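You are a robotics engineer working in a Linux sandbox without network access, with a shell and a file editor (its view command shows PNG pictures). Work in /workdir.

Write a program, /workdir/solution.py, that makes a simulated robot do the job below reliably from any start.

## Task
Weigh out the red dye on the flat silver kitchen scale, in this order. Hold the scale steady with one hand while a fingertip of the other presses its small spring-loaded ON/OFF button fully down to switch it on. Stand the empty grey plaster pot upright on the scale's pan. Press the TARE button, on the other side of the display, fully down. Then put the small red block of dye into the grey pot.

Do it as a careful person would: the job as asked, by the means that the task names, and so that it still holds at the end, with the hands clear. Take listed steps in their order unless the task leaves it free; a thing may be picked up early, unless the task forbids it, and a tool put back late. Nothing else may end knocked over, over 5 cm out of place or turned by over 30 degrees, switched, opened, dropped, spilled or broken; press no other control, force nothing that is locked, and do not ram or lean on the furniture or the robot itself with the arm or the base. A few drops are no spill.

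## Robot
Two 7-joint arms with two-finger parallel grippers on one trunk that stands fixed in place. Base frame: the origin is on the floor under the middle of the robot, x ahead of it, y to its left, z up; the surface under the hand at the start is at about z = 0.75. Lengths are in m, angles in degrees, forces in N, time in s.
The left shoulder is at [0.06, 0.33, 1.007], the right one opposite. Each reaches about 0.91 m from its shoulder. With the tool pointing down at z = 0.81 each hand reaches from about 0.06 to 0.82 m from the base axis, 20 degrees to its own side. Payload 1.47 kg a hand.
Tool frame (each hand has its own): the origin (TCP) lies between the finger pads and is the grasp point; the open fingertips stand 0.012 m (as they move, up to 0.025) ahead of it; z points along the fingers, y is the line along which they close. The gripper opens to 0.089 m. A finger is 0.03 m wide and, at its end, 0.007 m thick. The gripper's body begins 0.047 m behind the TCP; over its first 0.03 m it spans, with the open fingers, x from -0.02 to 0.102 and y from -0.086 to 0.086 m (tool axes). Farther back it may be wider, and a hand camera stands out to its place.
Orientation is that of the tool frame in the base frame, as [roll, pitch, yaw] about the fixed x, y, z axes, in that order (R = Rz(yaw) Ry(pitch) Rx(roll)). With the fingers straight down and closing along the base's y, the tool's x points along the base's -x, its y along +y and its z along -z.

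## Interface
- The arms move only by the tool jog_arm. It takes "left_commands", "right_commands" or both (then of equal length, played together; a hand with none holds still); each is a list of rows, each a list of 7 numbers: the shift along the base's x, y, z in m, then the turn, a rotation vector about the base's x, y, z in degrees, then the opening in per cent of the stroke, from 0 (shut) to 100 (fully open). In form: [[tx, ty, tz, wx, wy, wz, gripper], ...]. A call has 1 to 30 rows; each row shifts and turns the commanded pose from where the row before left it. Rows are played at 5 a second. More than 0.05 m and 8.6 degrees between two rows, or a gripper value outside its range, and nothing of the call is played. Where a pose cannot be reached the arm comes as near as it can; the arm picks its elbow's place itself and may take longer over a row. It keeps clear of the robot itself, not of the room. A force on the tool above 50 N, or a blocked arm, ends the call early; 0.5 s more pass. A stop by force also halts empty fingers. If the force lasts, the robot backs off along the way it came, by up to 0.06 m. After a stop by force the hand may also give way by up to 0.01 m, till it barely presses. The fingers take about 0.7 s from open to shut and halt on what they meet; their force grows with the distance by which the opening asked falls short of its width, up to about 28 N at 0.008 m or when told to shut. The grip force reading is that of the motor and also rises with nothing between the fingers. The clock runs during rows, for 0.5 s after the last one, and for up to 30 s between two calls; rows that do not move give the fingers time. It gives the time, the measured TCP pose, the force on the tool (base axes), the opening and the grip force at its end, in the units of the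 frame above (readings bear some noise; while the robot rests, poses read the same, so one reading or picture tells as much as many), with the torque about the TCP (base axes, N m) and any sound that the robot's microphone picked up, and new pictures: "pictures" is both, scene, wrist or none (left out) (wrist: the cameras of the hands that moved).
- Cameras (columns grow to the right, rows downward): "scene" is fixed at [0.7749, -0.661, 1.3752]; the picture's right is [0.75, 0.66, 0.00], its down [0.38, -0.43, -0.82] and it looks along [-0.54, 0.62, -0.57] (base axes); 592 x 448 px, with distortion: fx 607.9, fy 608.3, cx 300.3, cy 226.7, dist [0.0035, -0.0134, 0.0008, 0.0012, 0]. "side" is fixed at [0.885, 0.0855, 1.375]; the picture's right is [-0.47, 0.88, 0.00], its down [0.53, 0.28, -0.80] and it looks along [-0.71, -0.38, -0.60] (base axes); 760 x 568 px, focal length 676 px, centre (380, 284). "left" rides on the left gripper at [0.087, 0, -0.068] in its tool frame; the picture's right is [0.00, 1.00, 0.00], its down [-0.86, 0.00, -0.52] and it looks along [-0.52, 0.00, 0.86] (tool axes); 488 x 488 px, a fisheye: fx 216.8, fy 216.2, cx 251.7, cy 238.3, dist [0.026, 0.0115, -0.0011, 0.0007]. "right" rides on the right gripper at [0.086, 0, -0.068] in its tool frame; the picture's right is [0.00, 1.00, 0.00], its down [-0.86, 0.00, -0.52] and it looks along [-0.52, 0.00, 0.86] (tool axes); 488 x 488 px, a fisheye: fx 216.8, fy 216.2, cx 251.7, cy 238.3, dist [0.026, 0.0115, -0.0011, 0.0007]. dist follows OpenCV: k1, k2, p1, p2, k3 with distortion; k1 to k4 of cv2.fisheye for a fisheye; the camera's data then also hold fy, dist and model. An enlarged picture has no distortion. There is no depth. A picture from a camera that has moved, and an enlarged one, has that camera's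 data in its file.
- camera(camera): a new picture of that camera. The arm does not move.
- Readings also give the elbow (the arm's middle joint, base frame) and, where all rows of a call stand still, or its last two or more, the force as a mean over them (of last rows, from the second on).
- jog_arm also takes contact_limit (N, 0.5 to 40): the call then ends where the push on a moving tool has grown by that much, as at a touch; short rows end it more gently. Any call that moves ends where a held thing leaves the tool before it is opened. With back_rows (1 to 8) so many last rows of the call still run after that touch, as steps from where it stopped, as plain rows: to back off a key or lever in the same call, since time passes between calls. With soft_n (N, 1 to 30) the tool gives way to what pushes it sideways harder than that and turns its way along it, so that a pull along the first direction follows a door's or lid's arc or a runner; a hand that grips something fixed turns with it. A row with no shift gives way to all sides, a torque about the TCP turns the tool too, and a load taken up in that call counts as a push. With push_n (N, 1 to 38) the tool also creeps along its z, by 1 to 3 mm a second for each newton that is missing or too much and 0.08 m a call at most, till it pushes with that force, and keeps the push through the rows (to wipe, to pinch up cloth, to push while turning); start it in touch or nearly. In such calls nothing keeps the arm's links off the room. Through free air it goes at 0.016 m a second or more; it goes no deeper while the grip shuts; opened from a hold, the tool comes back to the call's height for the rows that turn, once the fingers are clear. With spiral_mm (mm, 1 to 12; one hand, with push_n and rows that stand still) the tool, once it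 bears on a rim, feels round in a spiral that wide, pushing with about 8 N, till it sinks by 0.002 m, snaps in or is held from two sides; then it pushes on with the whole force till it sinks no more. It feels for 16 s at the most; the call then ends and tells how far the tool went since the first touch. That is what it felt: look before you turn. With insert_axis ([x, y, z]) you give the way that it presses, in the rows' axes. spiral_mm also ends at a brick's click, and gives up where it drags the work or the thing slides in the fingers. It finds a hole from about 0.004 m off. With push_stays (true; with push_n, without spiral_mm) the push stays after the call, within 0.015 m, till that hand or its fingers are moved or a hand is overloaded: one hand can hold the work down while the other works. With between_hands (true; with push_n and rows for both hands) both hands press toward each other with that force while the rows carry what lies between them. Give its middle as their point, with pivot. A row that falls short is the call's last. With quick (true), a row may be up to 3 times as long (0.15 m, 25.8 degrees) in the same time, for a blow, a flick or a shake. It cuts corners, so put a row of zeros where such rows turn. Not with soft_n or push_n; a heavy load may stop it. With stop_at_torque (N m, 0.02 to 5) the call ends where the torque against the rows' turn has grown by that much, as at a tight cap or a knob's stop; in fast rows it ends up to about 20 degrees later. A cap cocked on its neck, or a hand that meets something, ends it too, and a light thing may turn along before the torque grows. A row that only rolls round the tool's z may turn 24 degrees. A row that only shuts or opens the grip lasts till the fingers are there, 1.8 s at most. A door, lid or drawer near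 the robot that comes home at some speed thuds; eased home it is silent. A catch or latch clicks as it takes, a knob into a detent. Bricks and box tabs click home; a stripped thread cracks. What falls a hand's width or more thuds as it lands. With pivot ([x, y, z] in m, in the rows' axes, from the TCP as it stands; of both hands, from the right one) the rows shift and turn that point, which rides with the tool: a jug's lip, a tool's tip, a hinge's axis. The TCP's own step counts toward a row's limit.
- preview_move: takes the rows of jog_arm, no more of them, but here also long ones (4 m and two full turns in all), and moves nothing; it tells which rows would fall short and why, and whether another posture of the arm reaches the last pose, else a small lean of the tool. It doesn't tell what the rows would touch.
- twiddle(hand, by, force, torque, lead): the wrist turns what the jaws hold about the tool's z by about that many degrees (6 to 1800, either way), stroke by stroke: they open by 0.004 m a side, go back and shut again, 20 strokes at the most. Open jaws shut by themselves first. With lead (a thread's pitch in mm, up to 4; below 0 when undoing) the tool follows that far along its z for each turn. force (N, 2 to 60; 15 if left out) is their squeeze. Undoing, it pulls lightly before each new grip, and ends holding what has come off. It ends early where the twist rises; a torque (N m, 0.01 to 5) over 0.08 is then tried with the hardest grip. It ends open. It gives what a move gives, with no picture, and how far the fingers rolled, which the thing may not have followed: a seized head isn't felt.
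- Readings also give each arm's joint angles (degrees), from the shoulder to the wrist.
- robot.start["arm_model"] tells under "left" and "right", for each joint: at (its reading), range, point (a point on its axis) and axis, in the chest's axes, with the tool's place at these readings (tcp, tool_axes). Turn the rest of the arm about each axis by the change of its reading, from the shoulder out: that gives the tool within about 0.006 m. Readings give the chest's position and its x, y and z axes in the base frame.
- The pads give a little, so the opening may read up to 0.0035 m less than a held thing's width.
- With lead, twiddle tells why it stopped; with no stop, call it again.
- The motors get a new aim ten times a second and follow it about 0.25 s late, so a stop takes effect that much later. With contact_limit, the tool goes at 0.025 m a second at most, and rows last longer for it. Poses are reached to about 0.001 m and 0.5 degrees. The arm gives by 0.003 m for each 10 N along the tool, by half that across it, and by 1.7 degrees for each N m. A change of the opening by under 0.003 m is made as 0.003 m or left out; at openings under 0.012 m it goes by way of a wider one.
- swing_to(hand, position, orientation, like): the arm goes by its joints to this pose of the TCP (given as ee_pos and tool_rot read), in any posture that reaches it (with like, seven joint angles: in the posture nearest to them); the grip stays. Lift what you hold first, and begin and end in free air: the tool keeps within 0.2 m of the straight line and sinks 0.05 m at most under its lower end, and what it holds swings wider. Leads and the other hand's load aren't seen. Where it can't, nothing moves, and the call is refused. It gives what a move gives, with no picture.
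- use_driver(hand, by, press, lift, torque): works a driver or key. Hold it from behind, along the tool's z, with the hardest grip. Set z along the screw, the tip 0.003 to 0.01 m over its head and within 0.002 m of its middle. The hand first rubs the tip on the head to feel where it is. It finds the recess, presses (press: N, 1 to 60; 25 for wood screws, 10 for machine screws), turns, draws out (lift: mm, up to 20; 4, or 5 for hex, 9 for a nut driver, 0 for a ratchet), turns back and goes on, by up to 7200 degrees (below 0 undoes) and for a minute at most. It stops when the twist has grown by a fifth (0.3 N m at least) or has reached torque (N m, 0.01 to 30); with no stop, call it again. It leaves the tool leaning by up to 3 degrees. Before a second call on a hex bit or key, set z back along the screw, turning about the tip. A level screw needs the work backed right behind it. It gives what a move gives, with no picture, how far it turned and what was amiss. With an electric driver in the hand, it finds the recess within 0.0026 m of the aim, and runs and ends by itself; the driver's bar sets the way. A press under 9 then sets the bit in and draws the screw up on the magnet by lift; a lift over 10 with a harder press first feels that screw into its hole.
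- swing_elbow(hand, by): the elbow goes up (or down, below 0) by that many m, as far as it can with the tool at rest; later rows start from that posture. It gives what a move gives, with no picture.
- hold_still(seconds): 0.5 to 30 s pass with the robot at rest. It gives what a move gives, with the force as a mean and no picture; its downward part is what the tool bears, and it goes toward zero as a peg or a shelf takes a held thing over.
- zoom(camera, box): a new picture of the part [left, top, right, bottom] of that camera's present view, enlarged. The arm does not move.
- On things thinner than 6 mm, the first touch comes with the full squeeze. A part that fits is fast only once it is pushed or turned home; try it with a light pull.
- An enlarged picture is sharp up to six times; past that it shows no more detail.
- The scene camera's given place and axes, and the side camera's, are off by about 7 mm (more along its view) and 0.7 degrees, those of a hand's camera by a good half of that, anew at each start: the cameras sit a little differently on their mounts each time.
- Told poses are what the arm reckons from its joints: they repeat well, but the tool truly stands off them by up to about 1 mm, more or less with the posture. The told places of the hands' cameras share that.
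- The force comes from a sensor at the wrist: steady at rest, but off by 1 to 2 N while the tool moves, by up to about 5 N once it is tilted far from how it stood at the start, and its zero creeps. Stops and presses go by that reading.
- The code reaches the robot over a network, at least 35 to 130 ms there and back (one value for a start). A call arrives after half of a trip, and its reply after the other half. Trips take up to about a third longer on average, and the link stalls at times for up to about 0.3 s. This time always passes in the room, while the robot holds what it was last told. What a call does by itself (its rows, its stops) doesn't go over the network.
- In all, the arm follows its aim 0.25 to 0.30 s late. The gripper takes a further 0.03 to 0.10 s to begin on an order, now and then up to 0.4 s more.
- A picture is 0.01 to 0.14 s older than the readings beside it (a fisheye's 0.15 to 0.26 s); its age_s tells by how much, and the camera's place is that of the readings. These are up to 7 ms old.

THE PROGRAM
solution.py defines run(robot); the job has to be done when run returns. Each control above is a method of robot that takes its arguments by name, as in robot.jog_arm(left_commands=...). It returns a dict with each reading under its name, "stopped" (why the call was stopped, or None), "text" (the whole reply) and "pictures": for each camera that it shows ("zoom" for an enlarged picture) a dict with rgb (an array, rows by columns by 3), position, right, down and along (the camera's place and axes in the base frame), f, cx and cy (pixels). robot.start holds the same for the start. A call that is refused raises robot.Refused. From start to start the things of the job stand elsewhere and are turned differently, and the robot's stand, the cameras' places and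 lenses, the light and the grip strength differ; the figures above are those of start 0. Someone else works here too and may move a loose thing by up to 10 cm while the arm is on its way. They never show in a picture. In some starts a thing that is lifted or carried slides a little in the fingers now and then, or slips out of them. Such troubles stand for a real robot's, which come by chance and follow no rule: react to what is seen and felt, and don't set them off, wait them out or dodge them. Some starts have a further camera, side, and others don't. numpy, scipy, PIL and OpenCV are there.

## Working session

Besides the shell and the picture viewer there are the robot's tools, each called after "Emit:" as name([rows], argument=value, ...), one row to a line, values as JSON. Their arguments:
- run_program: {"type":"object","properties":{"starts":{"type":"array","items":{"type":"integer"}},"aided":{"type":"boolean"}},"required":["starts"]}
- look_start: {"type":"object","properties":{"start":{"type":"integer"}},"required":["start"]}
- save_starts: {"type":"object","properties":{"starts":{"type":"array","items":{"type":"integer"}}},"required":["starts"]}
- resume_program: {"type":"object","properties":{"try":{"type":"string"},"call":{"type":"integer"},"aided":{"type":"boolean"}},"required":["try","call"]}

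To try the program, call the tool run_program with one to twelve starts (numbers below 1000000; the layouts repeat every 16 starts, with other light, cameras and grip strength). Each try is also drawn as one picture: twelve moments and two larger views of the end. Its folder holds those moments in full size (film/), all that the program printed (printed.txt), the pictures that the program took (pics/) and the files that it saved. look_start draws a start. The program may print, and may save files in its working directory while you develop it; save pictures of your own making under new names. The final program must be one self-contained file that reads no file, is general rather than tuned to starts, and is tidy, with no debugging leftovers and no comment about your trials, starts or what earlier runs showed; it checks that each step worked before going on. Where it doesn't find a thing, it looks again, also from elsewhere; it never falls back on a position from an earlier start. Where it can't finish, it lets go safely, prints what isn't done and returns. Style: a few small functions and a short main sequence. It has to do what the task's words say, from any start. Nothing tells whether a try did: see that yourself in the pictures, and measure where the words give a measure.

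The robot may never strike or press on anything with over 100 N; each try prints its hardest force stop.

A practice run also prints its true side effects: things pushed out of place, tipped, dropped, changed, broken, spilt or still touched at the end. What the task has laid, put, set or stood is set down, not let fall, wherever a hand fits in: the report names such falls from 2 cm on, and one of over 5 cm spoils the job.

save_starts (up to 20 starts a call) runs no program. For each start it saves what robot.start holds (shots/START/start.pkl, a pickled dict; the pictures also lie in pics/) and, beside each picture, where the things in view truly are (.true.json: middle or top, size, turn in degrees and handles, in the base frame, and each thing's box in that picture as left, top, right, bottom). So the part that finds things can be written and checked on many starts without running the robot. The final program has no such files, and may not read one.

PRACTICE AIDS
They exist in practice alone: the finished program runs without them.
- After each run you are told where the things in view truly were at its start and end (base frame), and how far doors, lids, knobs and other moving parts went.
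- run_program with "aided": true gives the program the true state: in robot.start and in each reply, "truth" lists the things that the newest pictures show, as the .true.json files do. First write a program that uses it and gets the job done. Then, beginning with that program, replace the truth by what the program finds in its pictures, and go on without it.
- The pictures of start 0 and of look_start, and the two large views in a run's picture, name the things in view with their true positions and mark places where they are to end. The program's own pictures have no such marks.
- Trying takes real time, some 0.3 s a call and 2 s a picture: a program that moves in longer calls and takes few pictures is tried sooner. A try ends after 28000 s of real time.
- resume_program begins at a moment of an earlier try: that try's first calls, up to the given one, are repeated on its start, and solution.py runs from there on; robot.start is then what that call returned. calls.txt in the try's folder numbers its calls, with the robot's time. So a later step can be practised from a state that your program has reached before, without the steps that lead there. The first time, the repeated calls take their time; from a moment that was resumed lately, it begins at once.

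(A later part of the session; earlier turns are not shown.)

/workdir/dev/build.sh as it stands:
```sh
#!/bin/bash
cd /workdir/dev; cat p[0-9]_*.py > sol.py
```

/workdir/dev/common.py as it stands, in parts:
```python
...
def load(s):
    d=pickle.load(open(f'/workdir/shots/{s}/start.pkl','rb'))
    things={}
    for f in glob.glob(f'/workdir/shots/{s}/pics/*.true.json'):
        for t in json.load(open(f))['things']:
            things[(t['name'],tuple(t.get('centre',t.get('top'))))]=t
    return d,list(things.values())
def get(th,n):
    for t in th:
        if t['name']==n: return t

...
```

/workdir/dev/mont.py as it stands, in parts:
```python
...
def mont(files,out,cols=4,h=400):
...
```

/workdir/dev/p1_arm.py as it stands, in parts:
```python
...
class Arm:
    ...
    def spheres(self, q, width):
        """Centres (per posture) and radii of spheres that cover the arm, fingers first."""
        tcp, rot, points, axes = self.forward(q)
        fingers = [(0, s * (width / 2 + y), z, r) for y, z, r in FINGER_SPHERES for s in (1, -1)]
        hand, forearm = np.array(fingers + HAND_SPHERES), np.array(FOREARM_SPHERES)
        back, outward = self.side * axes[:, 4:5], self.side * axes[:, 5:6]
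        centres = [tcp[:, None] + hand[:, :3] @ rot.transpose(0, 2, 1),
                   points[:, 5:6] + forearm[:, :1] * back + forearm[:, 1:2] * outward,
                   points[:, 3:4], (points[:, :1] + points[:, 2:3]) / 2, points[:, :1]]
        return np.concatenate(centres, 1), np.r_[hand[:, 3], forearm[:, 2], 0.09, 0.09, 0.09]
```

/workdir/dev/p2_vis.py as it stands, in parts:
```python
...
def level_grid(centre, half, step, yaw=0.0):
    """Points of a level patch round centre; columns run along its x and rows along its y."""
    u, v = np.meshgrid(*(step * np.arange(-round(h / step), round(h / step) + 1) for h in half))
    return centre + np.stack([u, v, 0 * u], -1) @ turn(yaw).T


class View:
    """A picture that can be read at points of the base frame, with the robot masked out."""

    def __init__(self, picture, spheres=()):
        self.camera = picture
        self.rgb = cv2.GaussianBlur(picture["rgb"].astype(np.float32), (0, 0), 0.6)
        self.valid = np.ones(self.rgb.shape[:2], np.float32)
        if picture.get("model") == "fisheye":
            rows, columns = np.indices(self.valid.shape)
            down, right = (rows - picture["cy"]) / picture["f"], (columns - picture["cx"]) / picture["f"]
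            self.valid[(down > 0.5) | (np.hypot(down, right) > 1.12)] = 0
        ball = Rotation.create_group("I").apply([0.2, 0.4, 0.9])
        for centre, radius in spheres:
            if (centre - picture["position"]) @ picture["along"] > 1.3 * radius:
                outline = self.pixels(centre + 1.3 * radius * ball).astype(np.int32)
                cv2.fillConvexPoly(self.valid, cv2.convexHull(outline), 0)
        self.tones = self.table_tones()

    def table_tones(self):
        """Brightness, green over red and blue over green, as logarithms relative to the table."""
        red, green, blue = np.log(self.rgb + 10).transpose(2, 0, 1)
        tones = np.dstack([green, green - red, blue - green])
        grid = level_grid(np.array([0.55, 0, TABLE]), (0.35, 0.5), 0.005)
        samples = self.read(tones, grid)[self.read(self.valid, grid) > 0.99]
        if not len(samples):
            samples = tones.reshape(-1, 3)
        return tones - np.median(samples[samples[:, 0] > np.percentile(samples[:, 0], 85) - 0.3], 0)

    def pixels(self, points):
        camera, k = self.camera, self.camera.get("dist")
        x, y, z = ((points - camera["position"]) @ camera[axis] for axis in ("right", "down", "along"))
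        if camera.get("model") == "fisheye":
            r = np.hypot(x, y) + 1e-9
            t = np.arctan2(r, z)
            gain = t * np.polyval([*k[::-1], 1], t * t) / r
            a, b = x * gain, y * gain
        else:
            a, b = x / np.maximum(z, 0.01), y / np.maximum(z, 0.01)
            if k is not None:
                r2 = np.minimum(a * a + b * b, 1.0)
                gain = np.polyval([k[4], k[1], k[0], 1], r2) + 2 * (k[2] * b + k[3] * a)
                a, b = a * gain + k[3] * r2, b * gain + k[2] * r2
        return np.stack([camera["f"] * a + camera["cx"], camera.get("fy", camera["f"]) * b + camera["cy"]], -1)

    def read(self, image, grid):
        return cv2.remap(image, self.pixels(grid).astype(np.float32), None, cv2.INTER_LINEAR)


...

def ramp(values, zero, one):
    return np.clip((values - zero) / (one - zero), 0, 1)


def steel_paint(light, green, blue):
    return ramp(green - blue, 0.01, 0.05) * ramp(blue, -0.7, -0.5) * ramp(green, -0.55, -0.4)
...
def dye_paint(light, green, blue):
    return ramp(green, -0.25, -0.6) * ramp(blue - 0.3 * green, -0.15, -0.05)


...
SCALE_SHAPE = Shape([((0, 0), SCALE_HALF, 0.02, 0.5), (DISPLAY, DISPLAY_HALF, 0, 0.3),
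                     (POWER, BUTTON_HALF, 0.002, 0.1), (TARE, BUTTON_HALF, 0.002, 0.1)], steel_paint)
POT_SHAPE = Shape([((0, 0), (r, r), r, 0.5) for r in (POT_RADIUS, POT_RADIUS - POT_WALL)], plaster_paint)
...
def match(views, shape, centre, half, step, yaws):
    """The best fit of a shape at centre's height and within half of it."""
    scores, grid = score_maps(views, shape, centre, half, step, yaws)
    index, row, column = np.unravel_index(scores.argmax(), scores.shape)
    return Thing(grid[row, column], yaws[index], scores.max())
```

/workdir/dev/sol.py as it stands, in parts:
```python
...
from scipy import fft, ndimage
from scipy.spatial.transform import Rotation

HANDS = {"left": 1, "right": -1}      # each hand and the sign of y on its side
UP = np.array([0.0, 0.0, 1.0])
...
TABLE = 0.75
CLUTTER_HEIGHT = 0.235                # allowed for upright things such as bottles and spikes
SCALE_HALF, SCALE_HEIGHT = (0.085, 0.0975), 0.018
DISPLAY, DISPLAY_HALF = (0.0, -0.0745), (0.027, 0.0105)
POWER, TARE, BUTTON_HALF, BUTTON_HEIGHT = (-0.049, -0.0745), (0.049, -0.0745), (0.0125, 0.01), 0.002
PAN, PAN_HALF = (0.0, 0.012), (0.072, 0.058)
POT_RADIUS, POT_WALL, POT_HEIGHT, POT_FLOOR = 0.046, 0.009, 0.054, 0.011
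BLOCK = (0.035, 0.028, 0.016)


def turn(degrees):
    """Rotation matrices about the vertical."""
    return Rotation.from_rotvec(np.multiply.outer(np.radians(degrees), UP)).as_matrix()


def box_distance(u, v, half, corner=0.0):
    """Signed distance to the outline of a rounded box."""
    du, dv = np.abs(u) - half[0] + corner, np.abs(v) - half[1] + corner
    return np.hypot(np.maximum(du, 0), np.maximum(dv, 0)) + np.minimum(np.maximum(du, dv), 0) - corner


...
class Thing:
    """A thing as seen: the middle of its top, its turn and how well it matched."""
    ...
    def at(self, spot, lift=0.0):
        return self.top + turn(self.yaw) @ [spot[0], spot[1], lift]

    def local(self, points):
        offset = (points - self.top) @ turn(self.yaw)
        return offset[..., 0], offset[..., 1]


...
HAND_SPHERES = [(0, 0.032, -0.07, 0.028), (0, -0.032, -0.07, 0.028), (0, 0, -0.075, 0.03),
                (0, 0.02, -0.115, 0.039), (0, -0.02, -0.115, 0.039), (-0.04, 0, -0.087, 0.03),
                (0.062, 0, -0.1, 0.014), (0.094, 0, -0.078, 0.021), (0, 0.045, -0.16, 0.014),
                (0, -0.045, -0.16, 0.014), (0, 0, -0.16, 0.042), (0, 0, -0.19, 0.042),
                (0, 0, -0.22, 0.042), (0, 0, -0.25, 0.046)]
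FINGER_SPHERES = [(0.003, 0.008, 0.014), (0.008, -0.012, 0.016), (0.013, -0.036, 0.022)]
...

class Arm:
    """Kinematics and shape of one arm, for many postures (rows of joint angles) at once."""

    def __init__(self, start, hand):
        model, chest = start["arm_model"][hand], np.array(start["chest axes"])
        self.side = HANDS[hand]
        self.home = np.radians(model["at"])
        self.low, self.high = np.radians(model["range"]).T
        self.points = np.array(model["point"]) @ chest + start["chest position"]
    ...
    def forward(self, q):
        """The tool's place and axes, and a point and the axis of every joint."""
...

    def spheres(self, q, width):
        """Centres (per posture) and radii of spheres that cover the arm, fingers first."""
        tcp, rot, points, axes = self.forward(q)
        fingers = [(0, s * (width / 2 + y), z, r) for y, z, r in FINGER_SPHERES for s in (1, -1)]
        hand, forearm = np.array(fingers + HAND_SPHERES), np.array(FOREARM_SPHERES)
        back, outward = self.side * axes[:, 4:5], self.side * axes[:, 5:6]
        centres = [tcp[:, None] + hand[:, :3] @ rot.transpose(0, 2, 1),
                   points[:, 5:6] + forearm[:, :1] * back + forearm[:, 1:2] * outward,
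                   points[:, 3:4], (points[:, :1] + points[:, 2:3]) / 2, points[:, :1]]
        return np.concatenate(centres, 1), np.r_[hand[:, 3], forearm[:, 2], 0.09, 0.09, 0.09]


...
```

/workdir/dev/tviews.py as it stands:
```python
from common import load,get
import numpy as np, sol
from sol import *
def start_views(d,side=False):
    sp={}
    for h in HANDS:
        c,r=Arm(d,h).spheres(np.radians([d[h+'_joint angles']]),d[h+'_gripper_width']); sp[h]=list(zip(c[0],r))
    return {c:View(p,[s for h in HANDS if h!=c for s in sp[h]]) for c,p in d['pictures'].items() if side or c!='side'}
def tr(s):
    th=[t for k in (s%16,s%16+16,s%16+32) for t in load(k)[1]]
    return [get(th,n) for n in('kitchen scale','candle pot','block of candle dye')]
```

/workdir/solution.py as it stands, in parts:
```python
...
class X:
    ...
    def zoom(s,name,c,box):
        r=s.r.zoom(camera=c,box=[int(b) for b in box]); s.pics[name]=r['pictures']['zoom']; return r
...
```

View /workdir/dev/a.png

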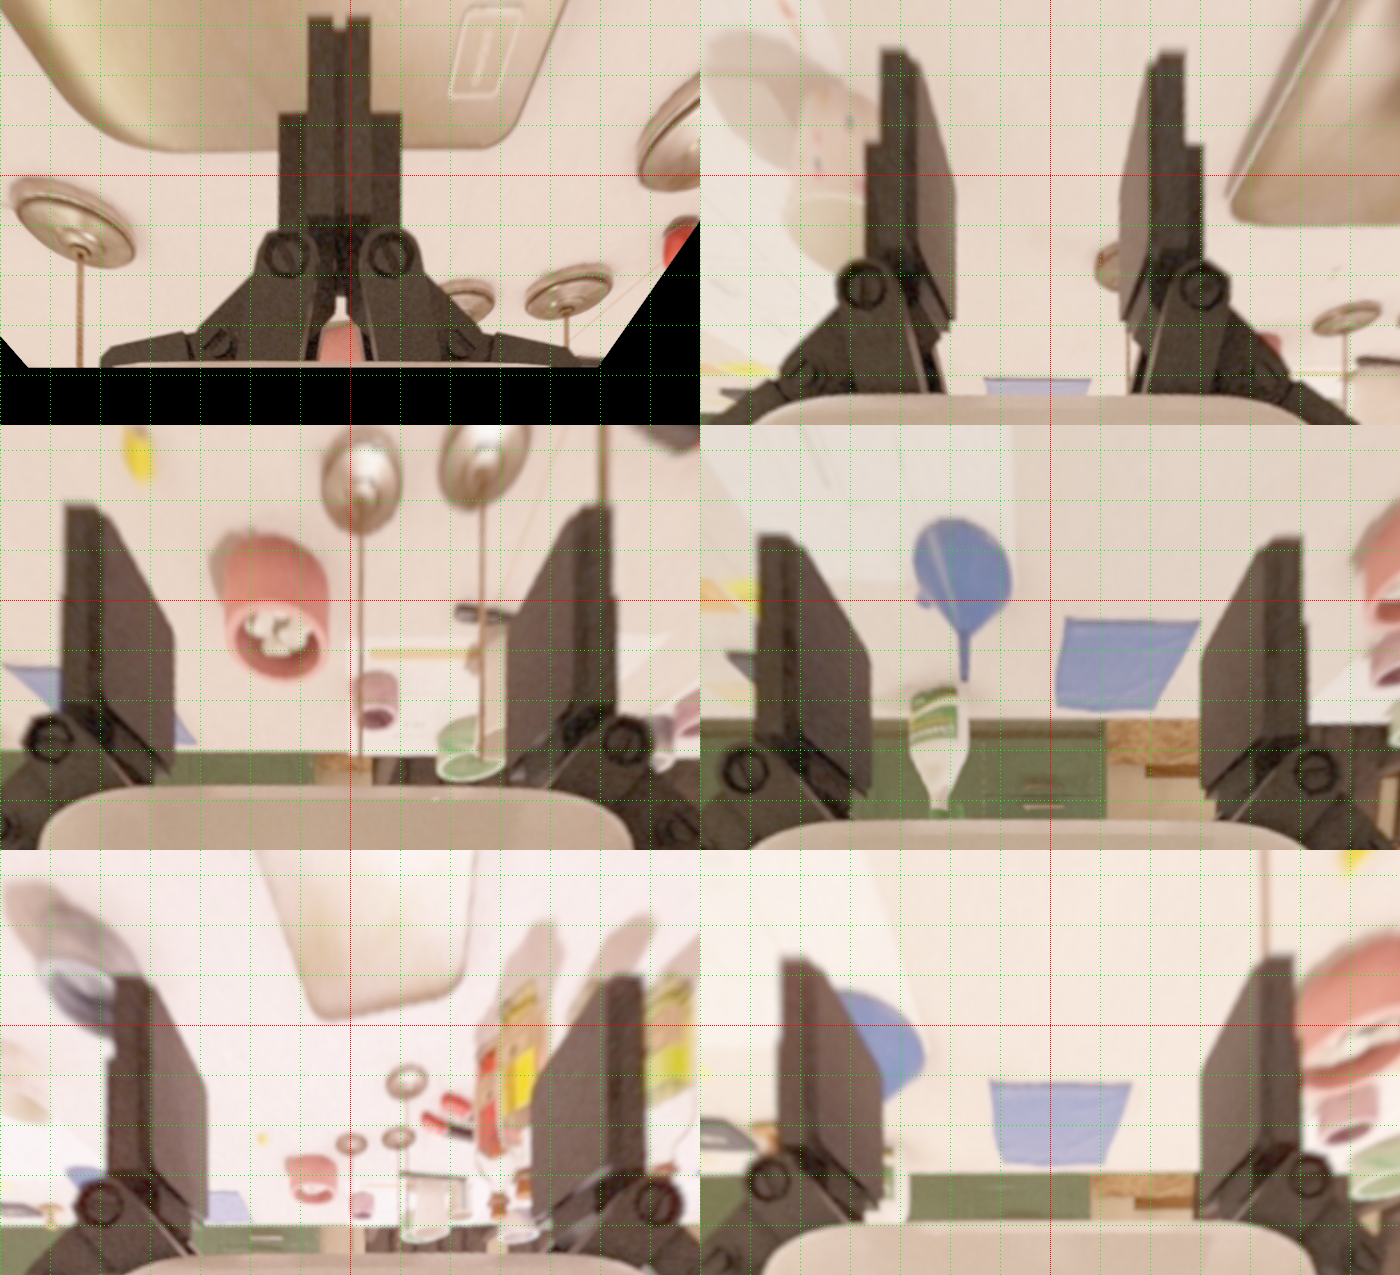

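```bash
cd /workdir/dev; cat > p3_find.py <<'E'
def camera_error(view, tcp, rot, width):
    """How far (tool frame) a hand camera sits from its told place, by the outline of the open fingers."""
    pad, back = width / 2, width / 2 + 0.0063
    edges = [((0.015, back, 0.011), (0.015, back, -0.004), (0, 1, 0)),
             ((0.015, pad + 0.0015, 0.012), (0.015, back - 0.001, 0.012), (0, 0, 1)),
             ((-0.015, pad, 0.006), (-0.015, pad, -0.02), (0, -1, 0))]
    points = np.array([np.linspace(a, b, 8) * (1, s, 1) for a, b, _ in edges for s in (1, -1)]).reshape(-1, 3)
    outward = np.repeat([np.multiply(n, (1, s, 1)) for *_, n in edges for s in (1, -1)], 8, 0)
    shade, error = np.sqrt(view.rgb.mean(2)), np.zeros(3)
    for step in (0.001, 0.0002):
        errors = error + step * (np.indices((25,) * 3).reshape(3, -1).T - 12)
        outer, inner = (view.read(shade, tcp + (points + gap * outward - errors[:, None]) @ rot.T)
                        for gap in (0.0006, -0.0006))
        error = errors[(outer - inner).sum(1).argmax()]
    return error


def red_blocks(view, centre, half, step):
    """Red things of the block's size that stand on the level patch round centre."""
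    grid = level_grid(centre, half, step)
    red = np.minimum(*(dye_paint(*view.read(view.tones, grid + z * UP).transpose(2, 0, 1)) for z in (0, BLOCK[2])))
    red *= view.read(view.valid, grid)
    blocks = []
    for outline in cv2.findContours(np.uint8(red > 0.5), cv2.RETR_EXTERNAL, cv2.CHAIN_APPROX_NONE)[0]:
        middle, sides, yaw = cv2.minAreaRect(outline)
        fill = cv2.contourArea(outline) / (sides[0] * sides[1] + 1e-6)
        misfit = np.hypot(*(step * (np.sort(sides)[::-1] + 0.5) - BLOCK[:2]))
        top = grid[0, 0] + [step * middle[0], step * middle[1], BLOCK[2]]
        blocks.append(Thing(top, yaw + 90 * (sides[1] > sides[0]), fill * np.exp(-(misfit / 0.015) ** 2)))
    return [block for block in blocks if block.score > 0.2]


def bare_table(view):
    """For each pixel, the angle to the nearest one that shows anything but bare table."""
    light, green, blue = cv2.GaussianBlur(view.tones, (0, 0), 1.0).transpose(2, 0, 1)
    shade = np.minimum(light, 0)
    thin = cv2.morphologyEx(light, cv2.MORPH_BLACKHAT, np.ones((9, 9)))
    bare = ((light > -0.8) & (thin < 0.06 - 0.1 * shade) & (np.abs(green - 0.25 * shade) < 0.12)
            & (np.abs(blue - 0.18 * shade - 0.03) < 0.09) & (view.valid > 0))
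    bare[[0, -1]] = bare[:, [0, -1]] = False
    return cv2.distanceTransform(np.uint8(bare), cv2.DIST_L2, 3) / view.camera["f"]


E
./build.sh; cat > t5.py <<'E'
from tviews import *; from mont import mont
np.set_printoptions(precision=2,suppress=True,linewidth=200)
E=[];B_=[];o=[]
for s in range(76):
    d,_=load(s); S,P,B=tr(s); V=start_views(d)
    for h in HANDS:
        E.append(1000*camera_error(V[h],np.array(d[h+'_ee_pos']),Rotation.from_euler('xyz',d[h+'_tool_rot'],degrees=True).as_matrix(),d[h+'_gripper_width']))
    c=[b for v in V.values() for b in red_blocks(v,np.array([0.47,0,0.75]),(0.34,0.6),0.0015)]
    sc=np.array([sum(b.score for b in c if np.linalg.norm(a.top-b.top)<0.025) for a in c]); e=np.array([np.linalg.norm((a.top-B['centre'])[:2]) for a in c])
    k=np.argmax(sc*(e>0.03))
    B_.append([s,sc[e<0.03].max(initial=0),sc[e>0.03].max(initial=0),*c[k].top[:2],max([a.score for a,x in zip(c,e) if x>0.03],default=0),min([a.score for a,x in zip(c,e) if x<0.03],default=0)])
    if s in(0,5,9,11):
        for v in V.values():
            im=v.rgb[...,::-1].astype(np.uint8).copy(); im[...,1][bare_table(v)>0.0]//=2; o.append(im)
E=np.array(E); print(E.mean(0),E.std(0),E.min(0),E.max(0),np.corrcoef(E.T))
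B_=np.array(B_); print(B_[np.argsort(B_[:,1]-B_[:,2])][:8]); print(np.percentile(B_,[0,10,50,100],axis=0))
mont(o,'a.png',6,300)
E
python3 t5.py
```

```text
[-1.5   0.27  2.72] [3.17 2.41 4.17] [ -9.8  -5.6 -10.2] [ 6.2  7.6 12.6] [[ 1.    0.   -0.54]
 [ 0.    1.    0.05]
 [-0.54  0.05  1.  ]]
[[32.    1.72  0.85  0.24 -0.07  0.85  0.86]
 [67.    1.59  0.66  0.46  0.29  0.34  0.71]
 [14.    1.66  0.47  0.8  -0.12  0.47  0.76]
 [62.    1.78  0.56  0.45  0.23  0.56  0.87]
 [60.    1.86  0.57  0.8   0.14  0.57  0.93]
 [52.    1.78  0.47  0.45  0.27  0.47  0.89]
 [28.    1.89  0.52  0.57  0.26  0.52  0.92]
 [46.    2.07  0.62  0.46  0.22  0.62  0.29]]
[[ 0.    1.59  0.    0.24 -0.25  0.    0.29]
 [ 7.5   2.14  0.25  0.45 -0.09  0.25  0.66]
 [37.5   2.55  0.5   0.51  0.24  0.48  0.82]
 [75.    2.68  0.85  0.8   0.59  0.85  0.93]]
```

View /workdir/dev/a.png

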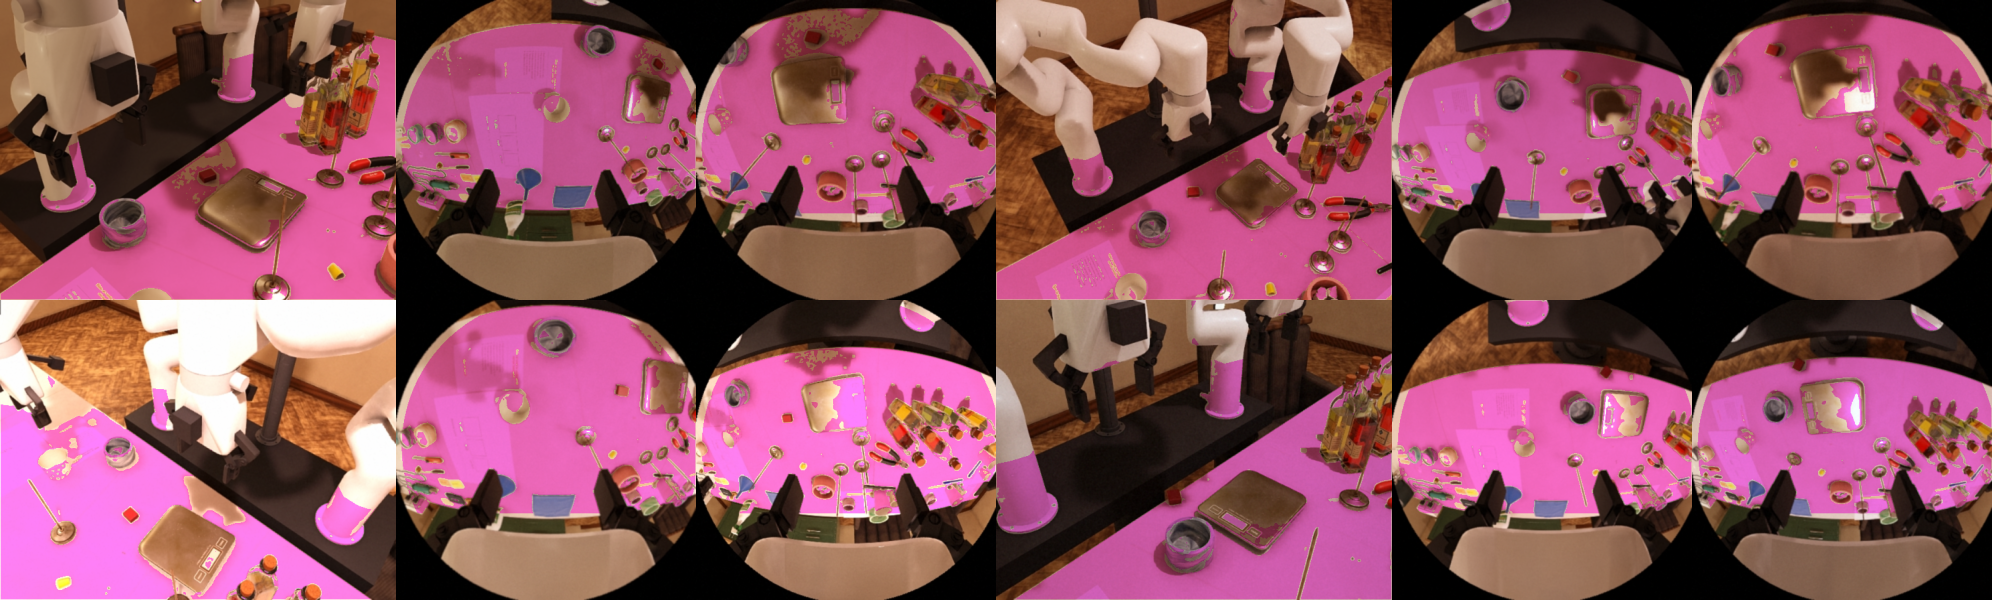

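```bash
cd /workdir/dev; cat >> p3_find.py <<'E'
class Clutter:
    """Heights of what stands on the table: all space that no view shows to be empty."""
    CELL = 0.008

    def __init__(self, views, scale, pot):
        self.grid = level_grid(np.array([0.55, 0, TABLE]), (0.44, 0.72), self.CELL)
        self.levels = np.arange(0, 0.36, self.CELL)
        space = self.grid + self.levels[self.levels < 0.2, None, None, None] * UP
        points = space.reshape(-1, *space.shape[2:])
        empty = np.zeros(points.shape[:2], bool)
        for view in views:
            gap = view.read(bare_table(view), points) * np.linalg.norm(points - view.camera["position"], axis=-1)
            empty |= gap > (0.008 if view.camera.get("model") == "fisheye" else 0.018)
        empty = empty.reshape(space.shape[:3])
        outline = max(cv2.findContours(np.uint8(empty[0]), cv2.RETR_EXTERNAL, cv2.CHAIN_APPROX_SIMPLE)[0],
                      key=cv2.contourArea)
        table = cv2.fillConvexPoly(np.zeros(empty[0].shape, np.uint8), cv2.convexHull(outline), 1) > 0
        table &= box_distance(*scale.local(self.grid), SCALE_HALF) > 0.02
        table &= np.hypot(*pot.local(self.grid)) > POT_RADIUS + 0.02
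        self.heights = self.CELL * (empty.cumsum(0) <= 2).sum(0) * (table & ~empty[0])
        self.heights[self.heights > 0.14] = CLUTTER_HEIGHT


E
python3 - <<'E'
s=open('/workdir/dev/p1_arm.py').read()
s=s.replace("(points[:, :1] + points[:, 2:3]) / 2, points[:, :1]]","(points[:, :1] + points[:, 2:3]) / 2,\n                   points[:, :1] - np.outer([0, 0.09, 0.16, 0.23], UP)]").replace("0.09, 0.09, 0.09]","[0.09] * 3, [0.06] * 3]")
open('/workdir/dev/p1_arm.py','w').write(s)
E
./build.sh; cat >> tviews.py <<'E'
def talls(s):
    th=[t for k in range(s%16,76,16) for t in load(k)[1]]
    return np.unique([t['centre'][:2] for t in th if 'spike' in t['name'] or t['name'] in('cork','oil bottle')],axis=0)
def hmap(C,marks=(),k=3):
    im=cv2.applyColorMap(np.uint8(C.heights/0.24*255),cv2.COLORMAP_JET); im=cv2.resize(im,None,fx=k,fy=k,interpolation=cv2.INTER_NEAREST)
    for m in marks:
        u=((np.array(m[:2])-C.grid[0,0,:2])/C.CELL+0.5)*k; cv2.circle(im,(int(u[0]),int(u[1])),2,(255,255,255),-1)
    return im
E
cat > t6.py <<'E'
from tviews import *; from mont import mont
import time
o=[]
for s in range(12):
    d,_=load(s); S,P,B=tr(s); V=list(start_views(d).values())
    sc=Thing(np.array(S['centre']),S['yaw']); t=time.time()
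    C=Clutter(V,sc,Thing(np.array(P['centre'])))
    o.append(hmap(C,[*talls(s),*[sc.at(np.multiply(SCALE_HALF,k)) for k in((1,1),(1,-1),(-1,1),(-1,-1))],P['centre'],B['centre']]))
print(time.time()-t)
mont(o,'a.png',6,480)
E
python3 t6.py
```

```text
0.38158321380615234
```

View /workdir/dev/a.png

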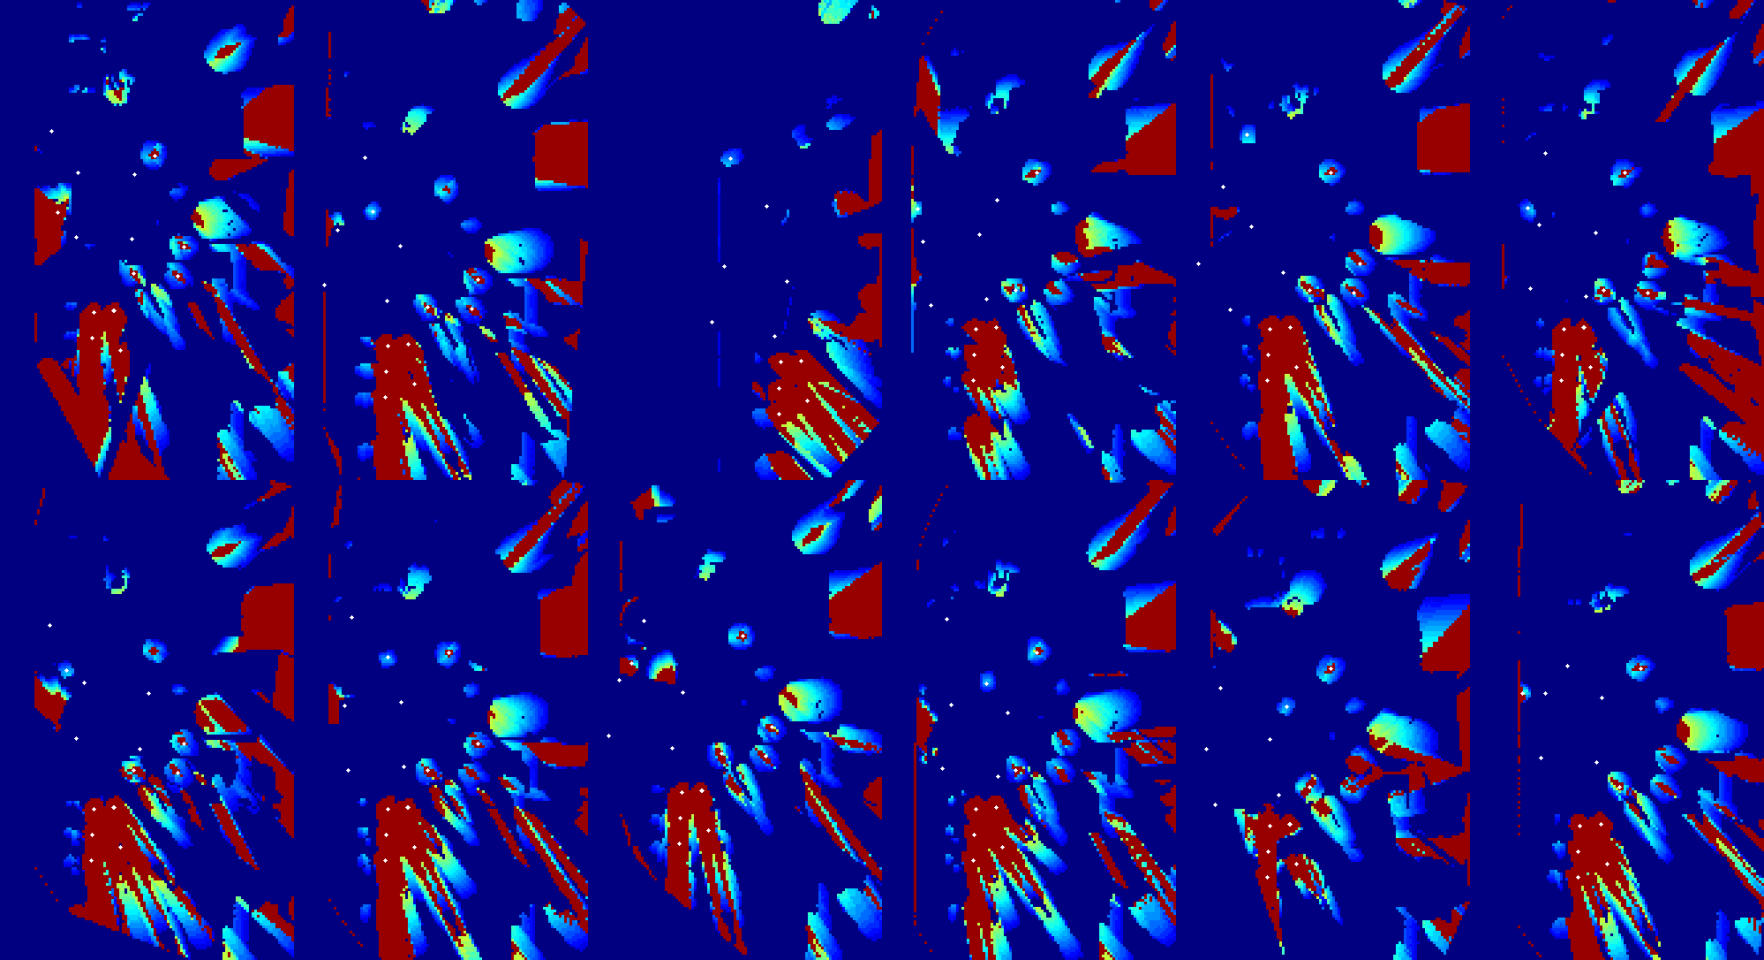

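```bash
cd /workdir/dev; python3 - <<'E'
s=open('p0_head.py').read()
s=s.replace("from scipy.spatial.transform","from scipy.spatial.distance import cdist\nfrom scipy.spatial.transform")
s=s.replace('''BLOCK = (0.035, 0.028, 0.016)
''','''BLOCK = (0.035, 0.028, 0.016)
STROKE, FINGERTIP, TIP_HALF = 0.089, 0.0245, (0.013, 0.006)
HOVER, TRAVEL_Z = 0.07, TABLE + CLUTTER_HEIGHT + 0.085
TOUCH_N, HOLD_N, PRESS_N = 4, 8, 7
ATTEMPTS = 4


class Stuck(Exception):
    """The job cannot go on."""
''')
s=s.replace('''def box_distance''','''def ramp(values, zero, one):
    return np.clip((values - zero) / (one - zero), 0, 1)


def box_distance''')
open('p0_head.py','w').write(s)

s=open('p1_arm.py').read()
s=s.replace('''    def spheres(self''','''    def follow(self, q, tcp, rot, rounds=4, free=1):
        """The postures nearest to q that give the tool these poses, and whether they get there."""
        for _ in range(rounds):
            at, held, points, axes = self.forward(q)
            error = np.c_[tcp - at, 0.15 * np.cross(held, rot, axis=1).sum(2)]
            rates = np.dstack([np.cross(axes, at[:, None] - points), 0.3 * axes]) * np.reshape(free, (-1, 1))
            damped = rates.transpose(0, 2, 1) @ rates + 1e-4 * np.eye(6)
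            step = (rates @ np.linalg.solve(damped, error[..., None]))[..., 0]
            q = q + step / np.maximum(1, 2 * np.abs(step).max(1, keepdims=True))
        return q, np.linalg.norm(error, axis=1) < 0.003

    def solve(self, tcp, rot, swivel=0.0):
        """Elbow-up postures for these poses, with the upper arm rolled by swivel."""
        q = np.tile(np.radians([0.0, 10, 0, 110, 0, 60, 0]), (len(tcp), 1))
        out = tcp - self.points[0]
        q[:, 2] = swivel
        q[:, 0] = self.axes[0, 2] * np.arctan2(out[:, 1], out[:, 0]) - swivel
        _, held, _, axes = self.forward(q)
        q[:, 6] = np.arctan2((np.cross(held[..., 0], rot[..., 0]) * axes[:, 6]).sum(1),
                             (held[..., 0] * rot[..., 0]).sum(1))
        q, reached = self.follow(q, tcp, rot, 10, np.arange(7) != 2)
        q[:, 6] = (q[:, 6] + np.pi) % (2 * np.pi) - np.pi
        return q, reached

    def trace(self, q, tcps, rots):
        """The postures passed from q on straight ways through the poses, and whether all are reached."""
        postures, reached = [q], True
        start = self.forward(q)[:2]
        for end in zip(tcps, rots):
            for part in (0.25, 0.5, 0.75, 1):
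                q, there = self.follow(q, *between(start, end, part))
                postures.append(q)
                reached = reached & there
            start = end
        return np.stack(postures, 1), reached

    def overhead(self, tcp):
        """The point at travelling height, and in easy reach, nearest above tcp."""
        out = (tcp - self.points[0]) * (1 - UP)
        distance = np.linalg.norm(out, axis=-1, keepdims=True)
        return self.points[0] * (1 - UP) + out * np.clip(distance, 0.3, 0.56) / distance + TRAVEL_Z * UP

    def spheres(self''')
s=s.replace('''class Arm:''','''def pointing_down(yaw, pitch=0.0):
    """Tool axes with the fingers down, the tool's x toward yaw and a lean about its y."""
    lean = Rotation.from_rotvec(np.multiply.outer(np.radians(pitch), (0, 1, 0))).as_matrix()
    return turn(yaw) @ np.diag([1.0, -1.0, -1.0]) @ lean


def between(start, end, part):
    """The pose (place, axes) that lies this part of the way from start to end."""
    whole = Rotation.from_matrix(end[1] @ np.swapaxes(start[1], -1, -2)).as_rotvec()
    return start[0] + part * (end[0] - start[0]), Rotation.from_rotvec(part * whole).as_matrix() @ start[1]


class Arm:''')
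open('p1_arm.py','w').write(s)

s=open('p2_vis.py').read()
s=s.replace('''def ramp(values, zero, one):
    return np.clip((values - zero) / (one - zero), 0, 1)


''','')
i=s.index('        self.tones = self.table_tones()'); j=s.index('    def pixels')
s=s[:i]+'''
    def table_tone(self):
        """The usual tone of the light pixels at the table's level in front of the robot."""
        grid = level_grid(np.array([0.55, 0, TABLE]), (0.35, 0.5), 0.005)
        samples = self.read(self.tones, grid)[self.read(self.valid, grid) > 0.99]
        if not len(samples):
            samples = self.tones.reshape(-1, 3)
        return np.median(samples[samples[:, 0] > np.percentile(samples[:, 0], 85) - 0.3], 0)

'''+s[j:]
s=s.replace('''    """A picture that can be read at points of the base frame, with the robot masked out."""

    def __init__(self, picture, spheres=()):''','''    """A picture that can be read at points of the base frame, with the robot masked out.
    Its tones are brightness, green over red and blue over green, as logarithms less the table's."""

    def __init__(self, picture, spheres, table_tone):''')
s=s.replace('''        self.valid = np.ones''','''        red, green, blue = np.log(self.rgb + 10).transpose(2, 0, 1)
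        self.tones = np.dstack([green, green - red, blue - green]) - table_tone
        self.valid = np.ones''')
open('p2_vis.py','w').write(s)

s=open('p3_find.py').read()
s=s.replace('''def bare_table(view)''','''def find_scale(views, centre, half):
    top = np.r_[centre[:2], TABLE + SCALE_HEIGHT]
    rough = match(views, SCALE_SHAPE, top, half, 0.003, np.arange(0, 360, 5))
    yaws = rough.yaw + np.add.outer([0, 90, 180, 270], np.arange(-4, 5)).ravel()
    return match(views, SCALE_SHAPE, rough.top, (0.021, 0.021), 0.0015, yaws)


def find_pot(views, centre, half):
    """The pot's rim, whether it stands on the table, on the scale or half on it."""
    fits = []
    for lift in (0, SCALE_HEIGHT / 2, SCALE_HEIGHT):
        rough = match(views, POT_SHAPE, np.r_[centre[:2], TABLE + lift + POT_HEIGHT], half, 0.003, [0])
        fits.append(match(views, POT_SHAPE, rough.top, (0.008, 0.008), 0.001, [0]))
    return max(fits, key=lambda fit: fit.score)


def find_block(views, centre, half, scale):
    """The red block that most views agree on, on the table or on the scale."""
    blocks = [block for view in views for lift in (0, SCALE_HEIGHT)
              for block in red_blocks(view, np.r_[centre[:2], TABLE + lift], half, max(half) / 400)
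              if (box_distance(*scale.local(block.top), SCALE_HALF) - 0.005) * (1 if lift else -1) < 0.005]
    for block in blocks[:]:
        support = sum(other.score for other in blocks if np.linalg.norm(other.top - block.top) < 0.017)
        yield replace(block, score=support / max(1, len(views) / 2))


def digits_width(view, scale):
    """How wide the figures on the display are: 0 if it is blank, None if it can't be read."""
    grid = level_grid(scale.at(DISPLAY), np.subtract(DISPLAY_HALF, (0.002, 0.004)), 0.0004, scale.yaw)
    shade = view.read(view.rgb, grid)[..., 1]
    ground = cv2.morphologyEx(shade, cv2.MORPH_CLOSE, np.ones((1, 15)))
    if view.read(view.valid, grid).min() < 0.99 or ground.max() > 245 or ground.min() < 0.25 * ground.max():
        return None
    columns = np.flatnonzero((shade < 0.7 * ground).mean(0) > 0.15)
    return 0.0004 * np.ptp(columns) if len(columns) > 15 else 0.0


def red_inside(view, pot):
    """The area of red that shows through the pot's mouth."""
    grid = level_grid(pot.top, (POT_RADIUS, POT_RADIUS), 0.001)
    red = dye_paint(*view.read(view.tones, grid).transpose(2, 0, 1)) > 0.5
    return 1e-6 * (red & (np.hypot(*pot.local(grid)) < POT_RADIUS - POT_WALL)).sum()


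def bare_table(view)''')
s=s.replace('''    for block in blocks[:]:
        support = sum(other.score for other in blocks if np.linalg.norm(other.top - block.top) < 0.017)
        yield replace(block, score=support / max(1, len(views) / 2))
''','''    backed = [replace(block, score=sum(b.score for b in blocks if np.linalg.norm(b.top - block.top) < 0.017)
                      / max(1, len(views) / 2)) for block in blocks]
    return max(backed, key=lambda block: block.score, default=Thing(centre))
''')
s=s.replace("def __init__(self, views, scale, pot):","def __init__(self, views, things):")
s=s.replace('''        self.levels = np.arange(0, 0.36, self.CELL)
        space = self.grid + self.levels[self.levels < 0.2, None, None, None] * UP''','''        levels = np.arange(0, 0.4, self.CELL)
        space = self.grid + levels[levels < 0.2, None, None, None] * UP''')
i=s.index("        table = cv2.fillConvexPoly")
s=s[:i]+'''        table = cv2.fillConvexPoly(np.zeros(empty[0].shape, np.uint8), cv2.convexHull(outline), 1)
        standing = (cv2.erode(table, np.ones((5, 5))) > 0) & ~empty[0]
        for name, thing in things.items():
            standing &= box_distance(*thing.local(self.grid), *FOOTPRINTS[name]) > 0.022
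        self.heights = self.CELL * (empty.cumsum(0) <= 2).sum(0) * standing
        self.heights[self.heights > 0.14] = CLUTTER_HEIGHT
        self.distances = ndimage.distance_transform_edt(levels[:, None, None] >= self.heights, self.CELL)

    def distance(self, points):
        cells = np.moveaxis((points - self.grid[0, 0])[..., ::-1] / self.CELL, -1, 0)
        return ndimage.map_coordinates(self.distances, cells, order=1, cval=1.0)


'''
open('p3_find.py','w').write(s)
s=open('p0_head.py').read()
s=s.replace("STROKE, FINGERTIP",'''FOOTPRINTS = {"scale": (SCALE_HALF, 0.015), "pot": ((POT_RADIUS, POT_RADIUS), POT_RADIUS),
              "block": ((BLOCK[0] / 2, BLOCK[1] / 2), 0.0)}
STROKE, FINGERTIP''')
open('p0_head.py','w').write(s)
E
cat > p4_rig.py <<'E'
# ---------------------------------------------------------------- driving the robot

class Rig:
    """The robot's controls together with its latest readings."""

    def __init__(self, robot):
        self.robot, self.state = robot, robot.start
        self.cameras = list(robot.start["pictures"])
        self.arms = {hand: Arm(robot.start, hand) for hand in HANDS}
        self.openings = {hand: self.width(hand) for hand in HANDS}
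        self.parks = {hand: self.lookout(hand, (0.42, 0.45 * side)) for hand, side in HANDS.items()}
        self.camera_errors, self.table_tones = {}, {}
        for camera, picture in robot.start["pictures"].items():
            view = self.view(camera, picture)
            self.table_tones[camera] = view.table_tone()
            if camera in HANDS:
                self.camera_errors[camera] = camera_error(view, *self.pose(camera), self.width(camera))

    def pose(self, hand):
        rot = Rotation.from_euler("xyz", self.state[hand + "_tool_rot"], degrees=True)
        return np.array(self.state[hand + "_ee_pos"]), rot.as_matrix()

    def joints(self, hand):
        return np.radians(self.state[hand + "_joint angles"])

    def width(self, hand):
        return self.state[hand + "_gripper_width"]

    def holds(self, hand):
        return self.openings[hand] == 0 and self.width(hand) > 0.003

    def lookout(self, hand, spot):
        """A posture high above the spot, with the hand's camera on its outer side."""
        arm = self.arms[hand]
        tcp = arm.overhead(np.r_[spot, 0]) + 0.05 * UP
        return arm.solve(tcp[None], pointing_down([70 * arm.side]))[0][0]

    def view(self, camera, picture=None):
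        picture = dict(picture or self.robot.camera(camera=camera)["pictures"][camera])
        if camera in self.camera_errors:
            picture["position"] = picture["position"] + self.pose(camera)[1] @ self.camera_errors[camera]
        spheres = []
        for hand in HANDS.keys() - {camera}:
            centres, radii = self.arms[hand].spheres(self.joints(hand)[None], self.width(hand))
            spheres += zip(centres[0], radii)
        return View(picture, spheres, self.table_tones.get(camera, 0.0))

    def close_up(self, camera, point, radius):
        """An enlarged view of what lies round the point, or None if that is hidden."""
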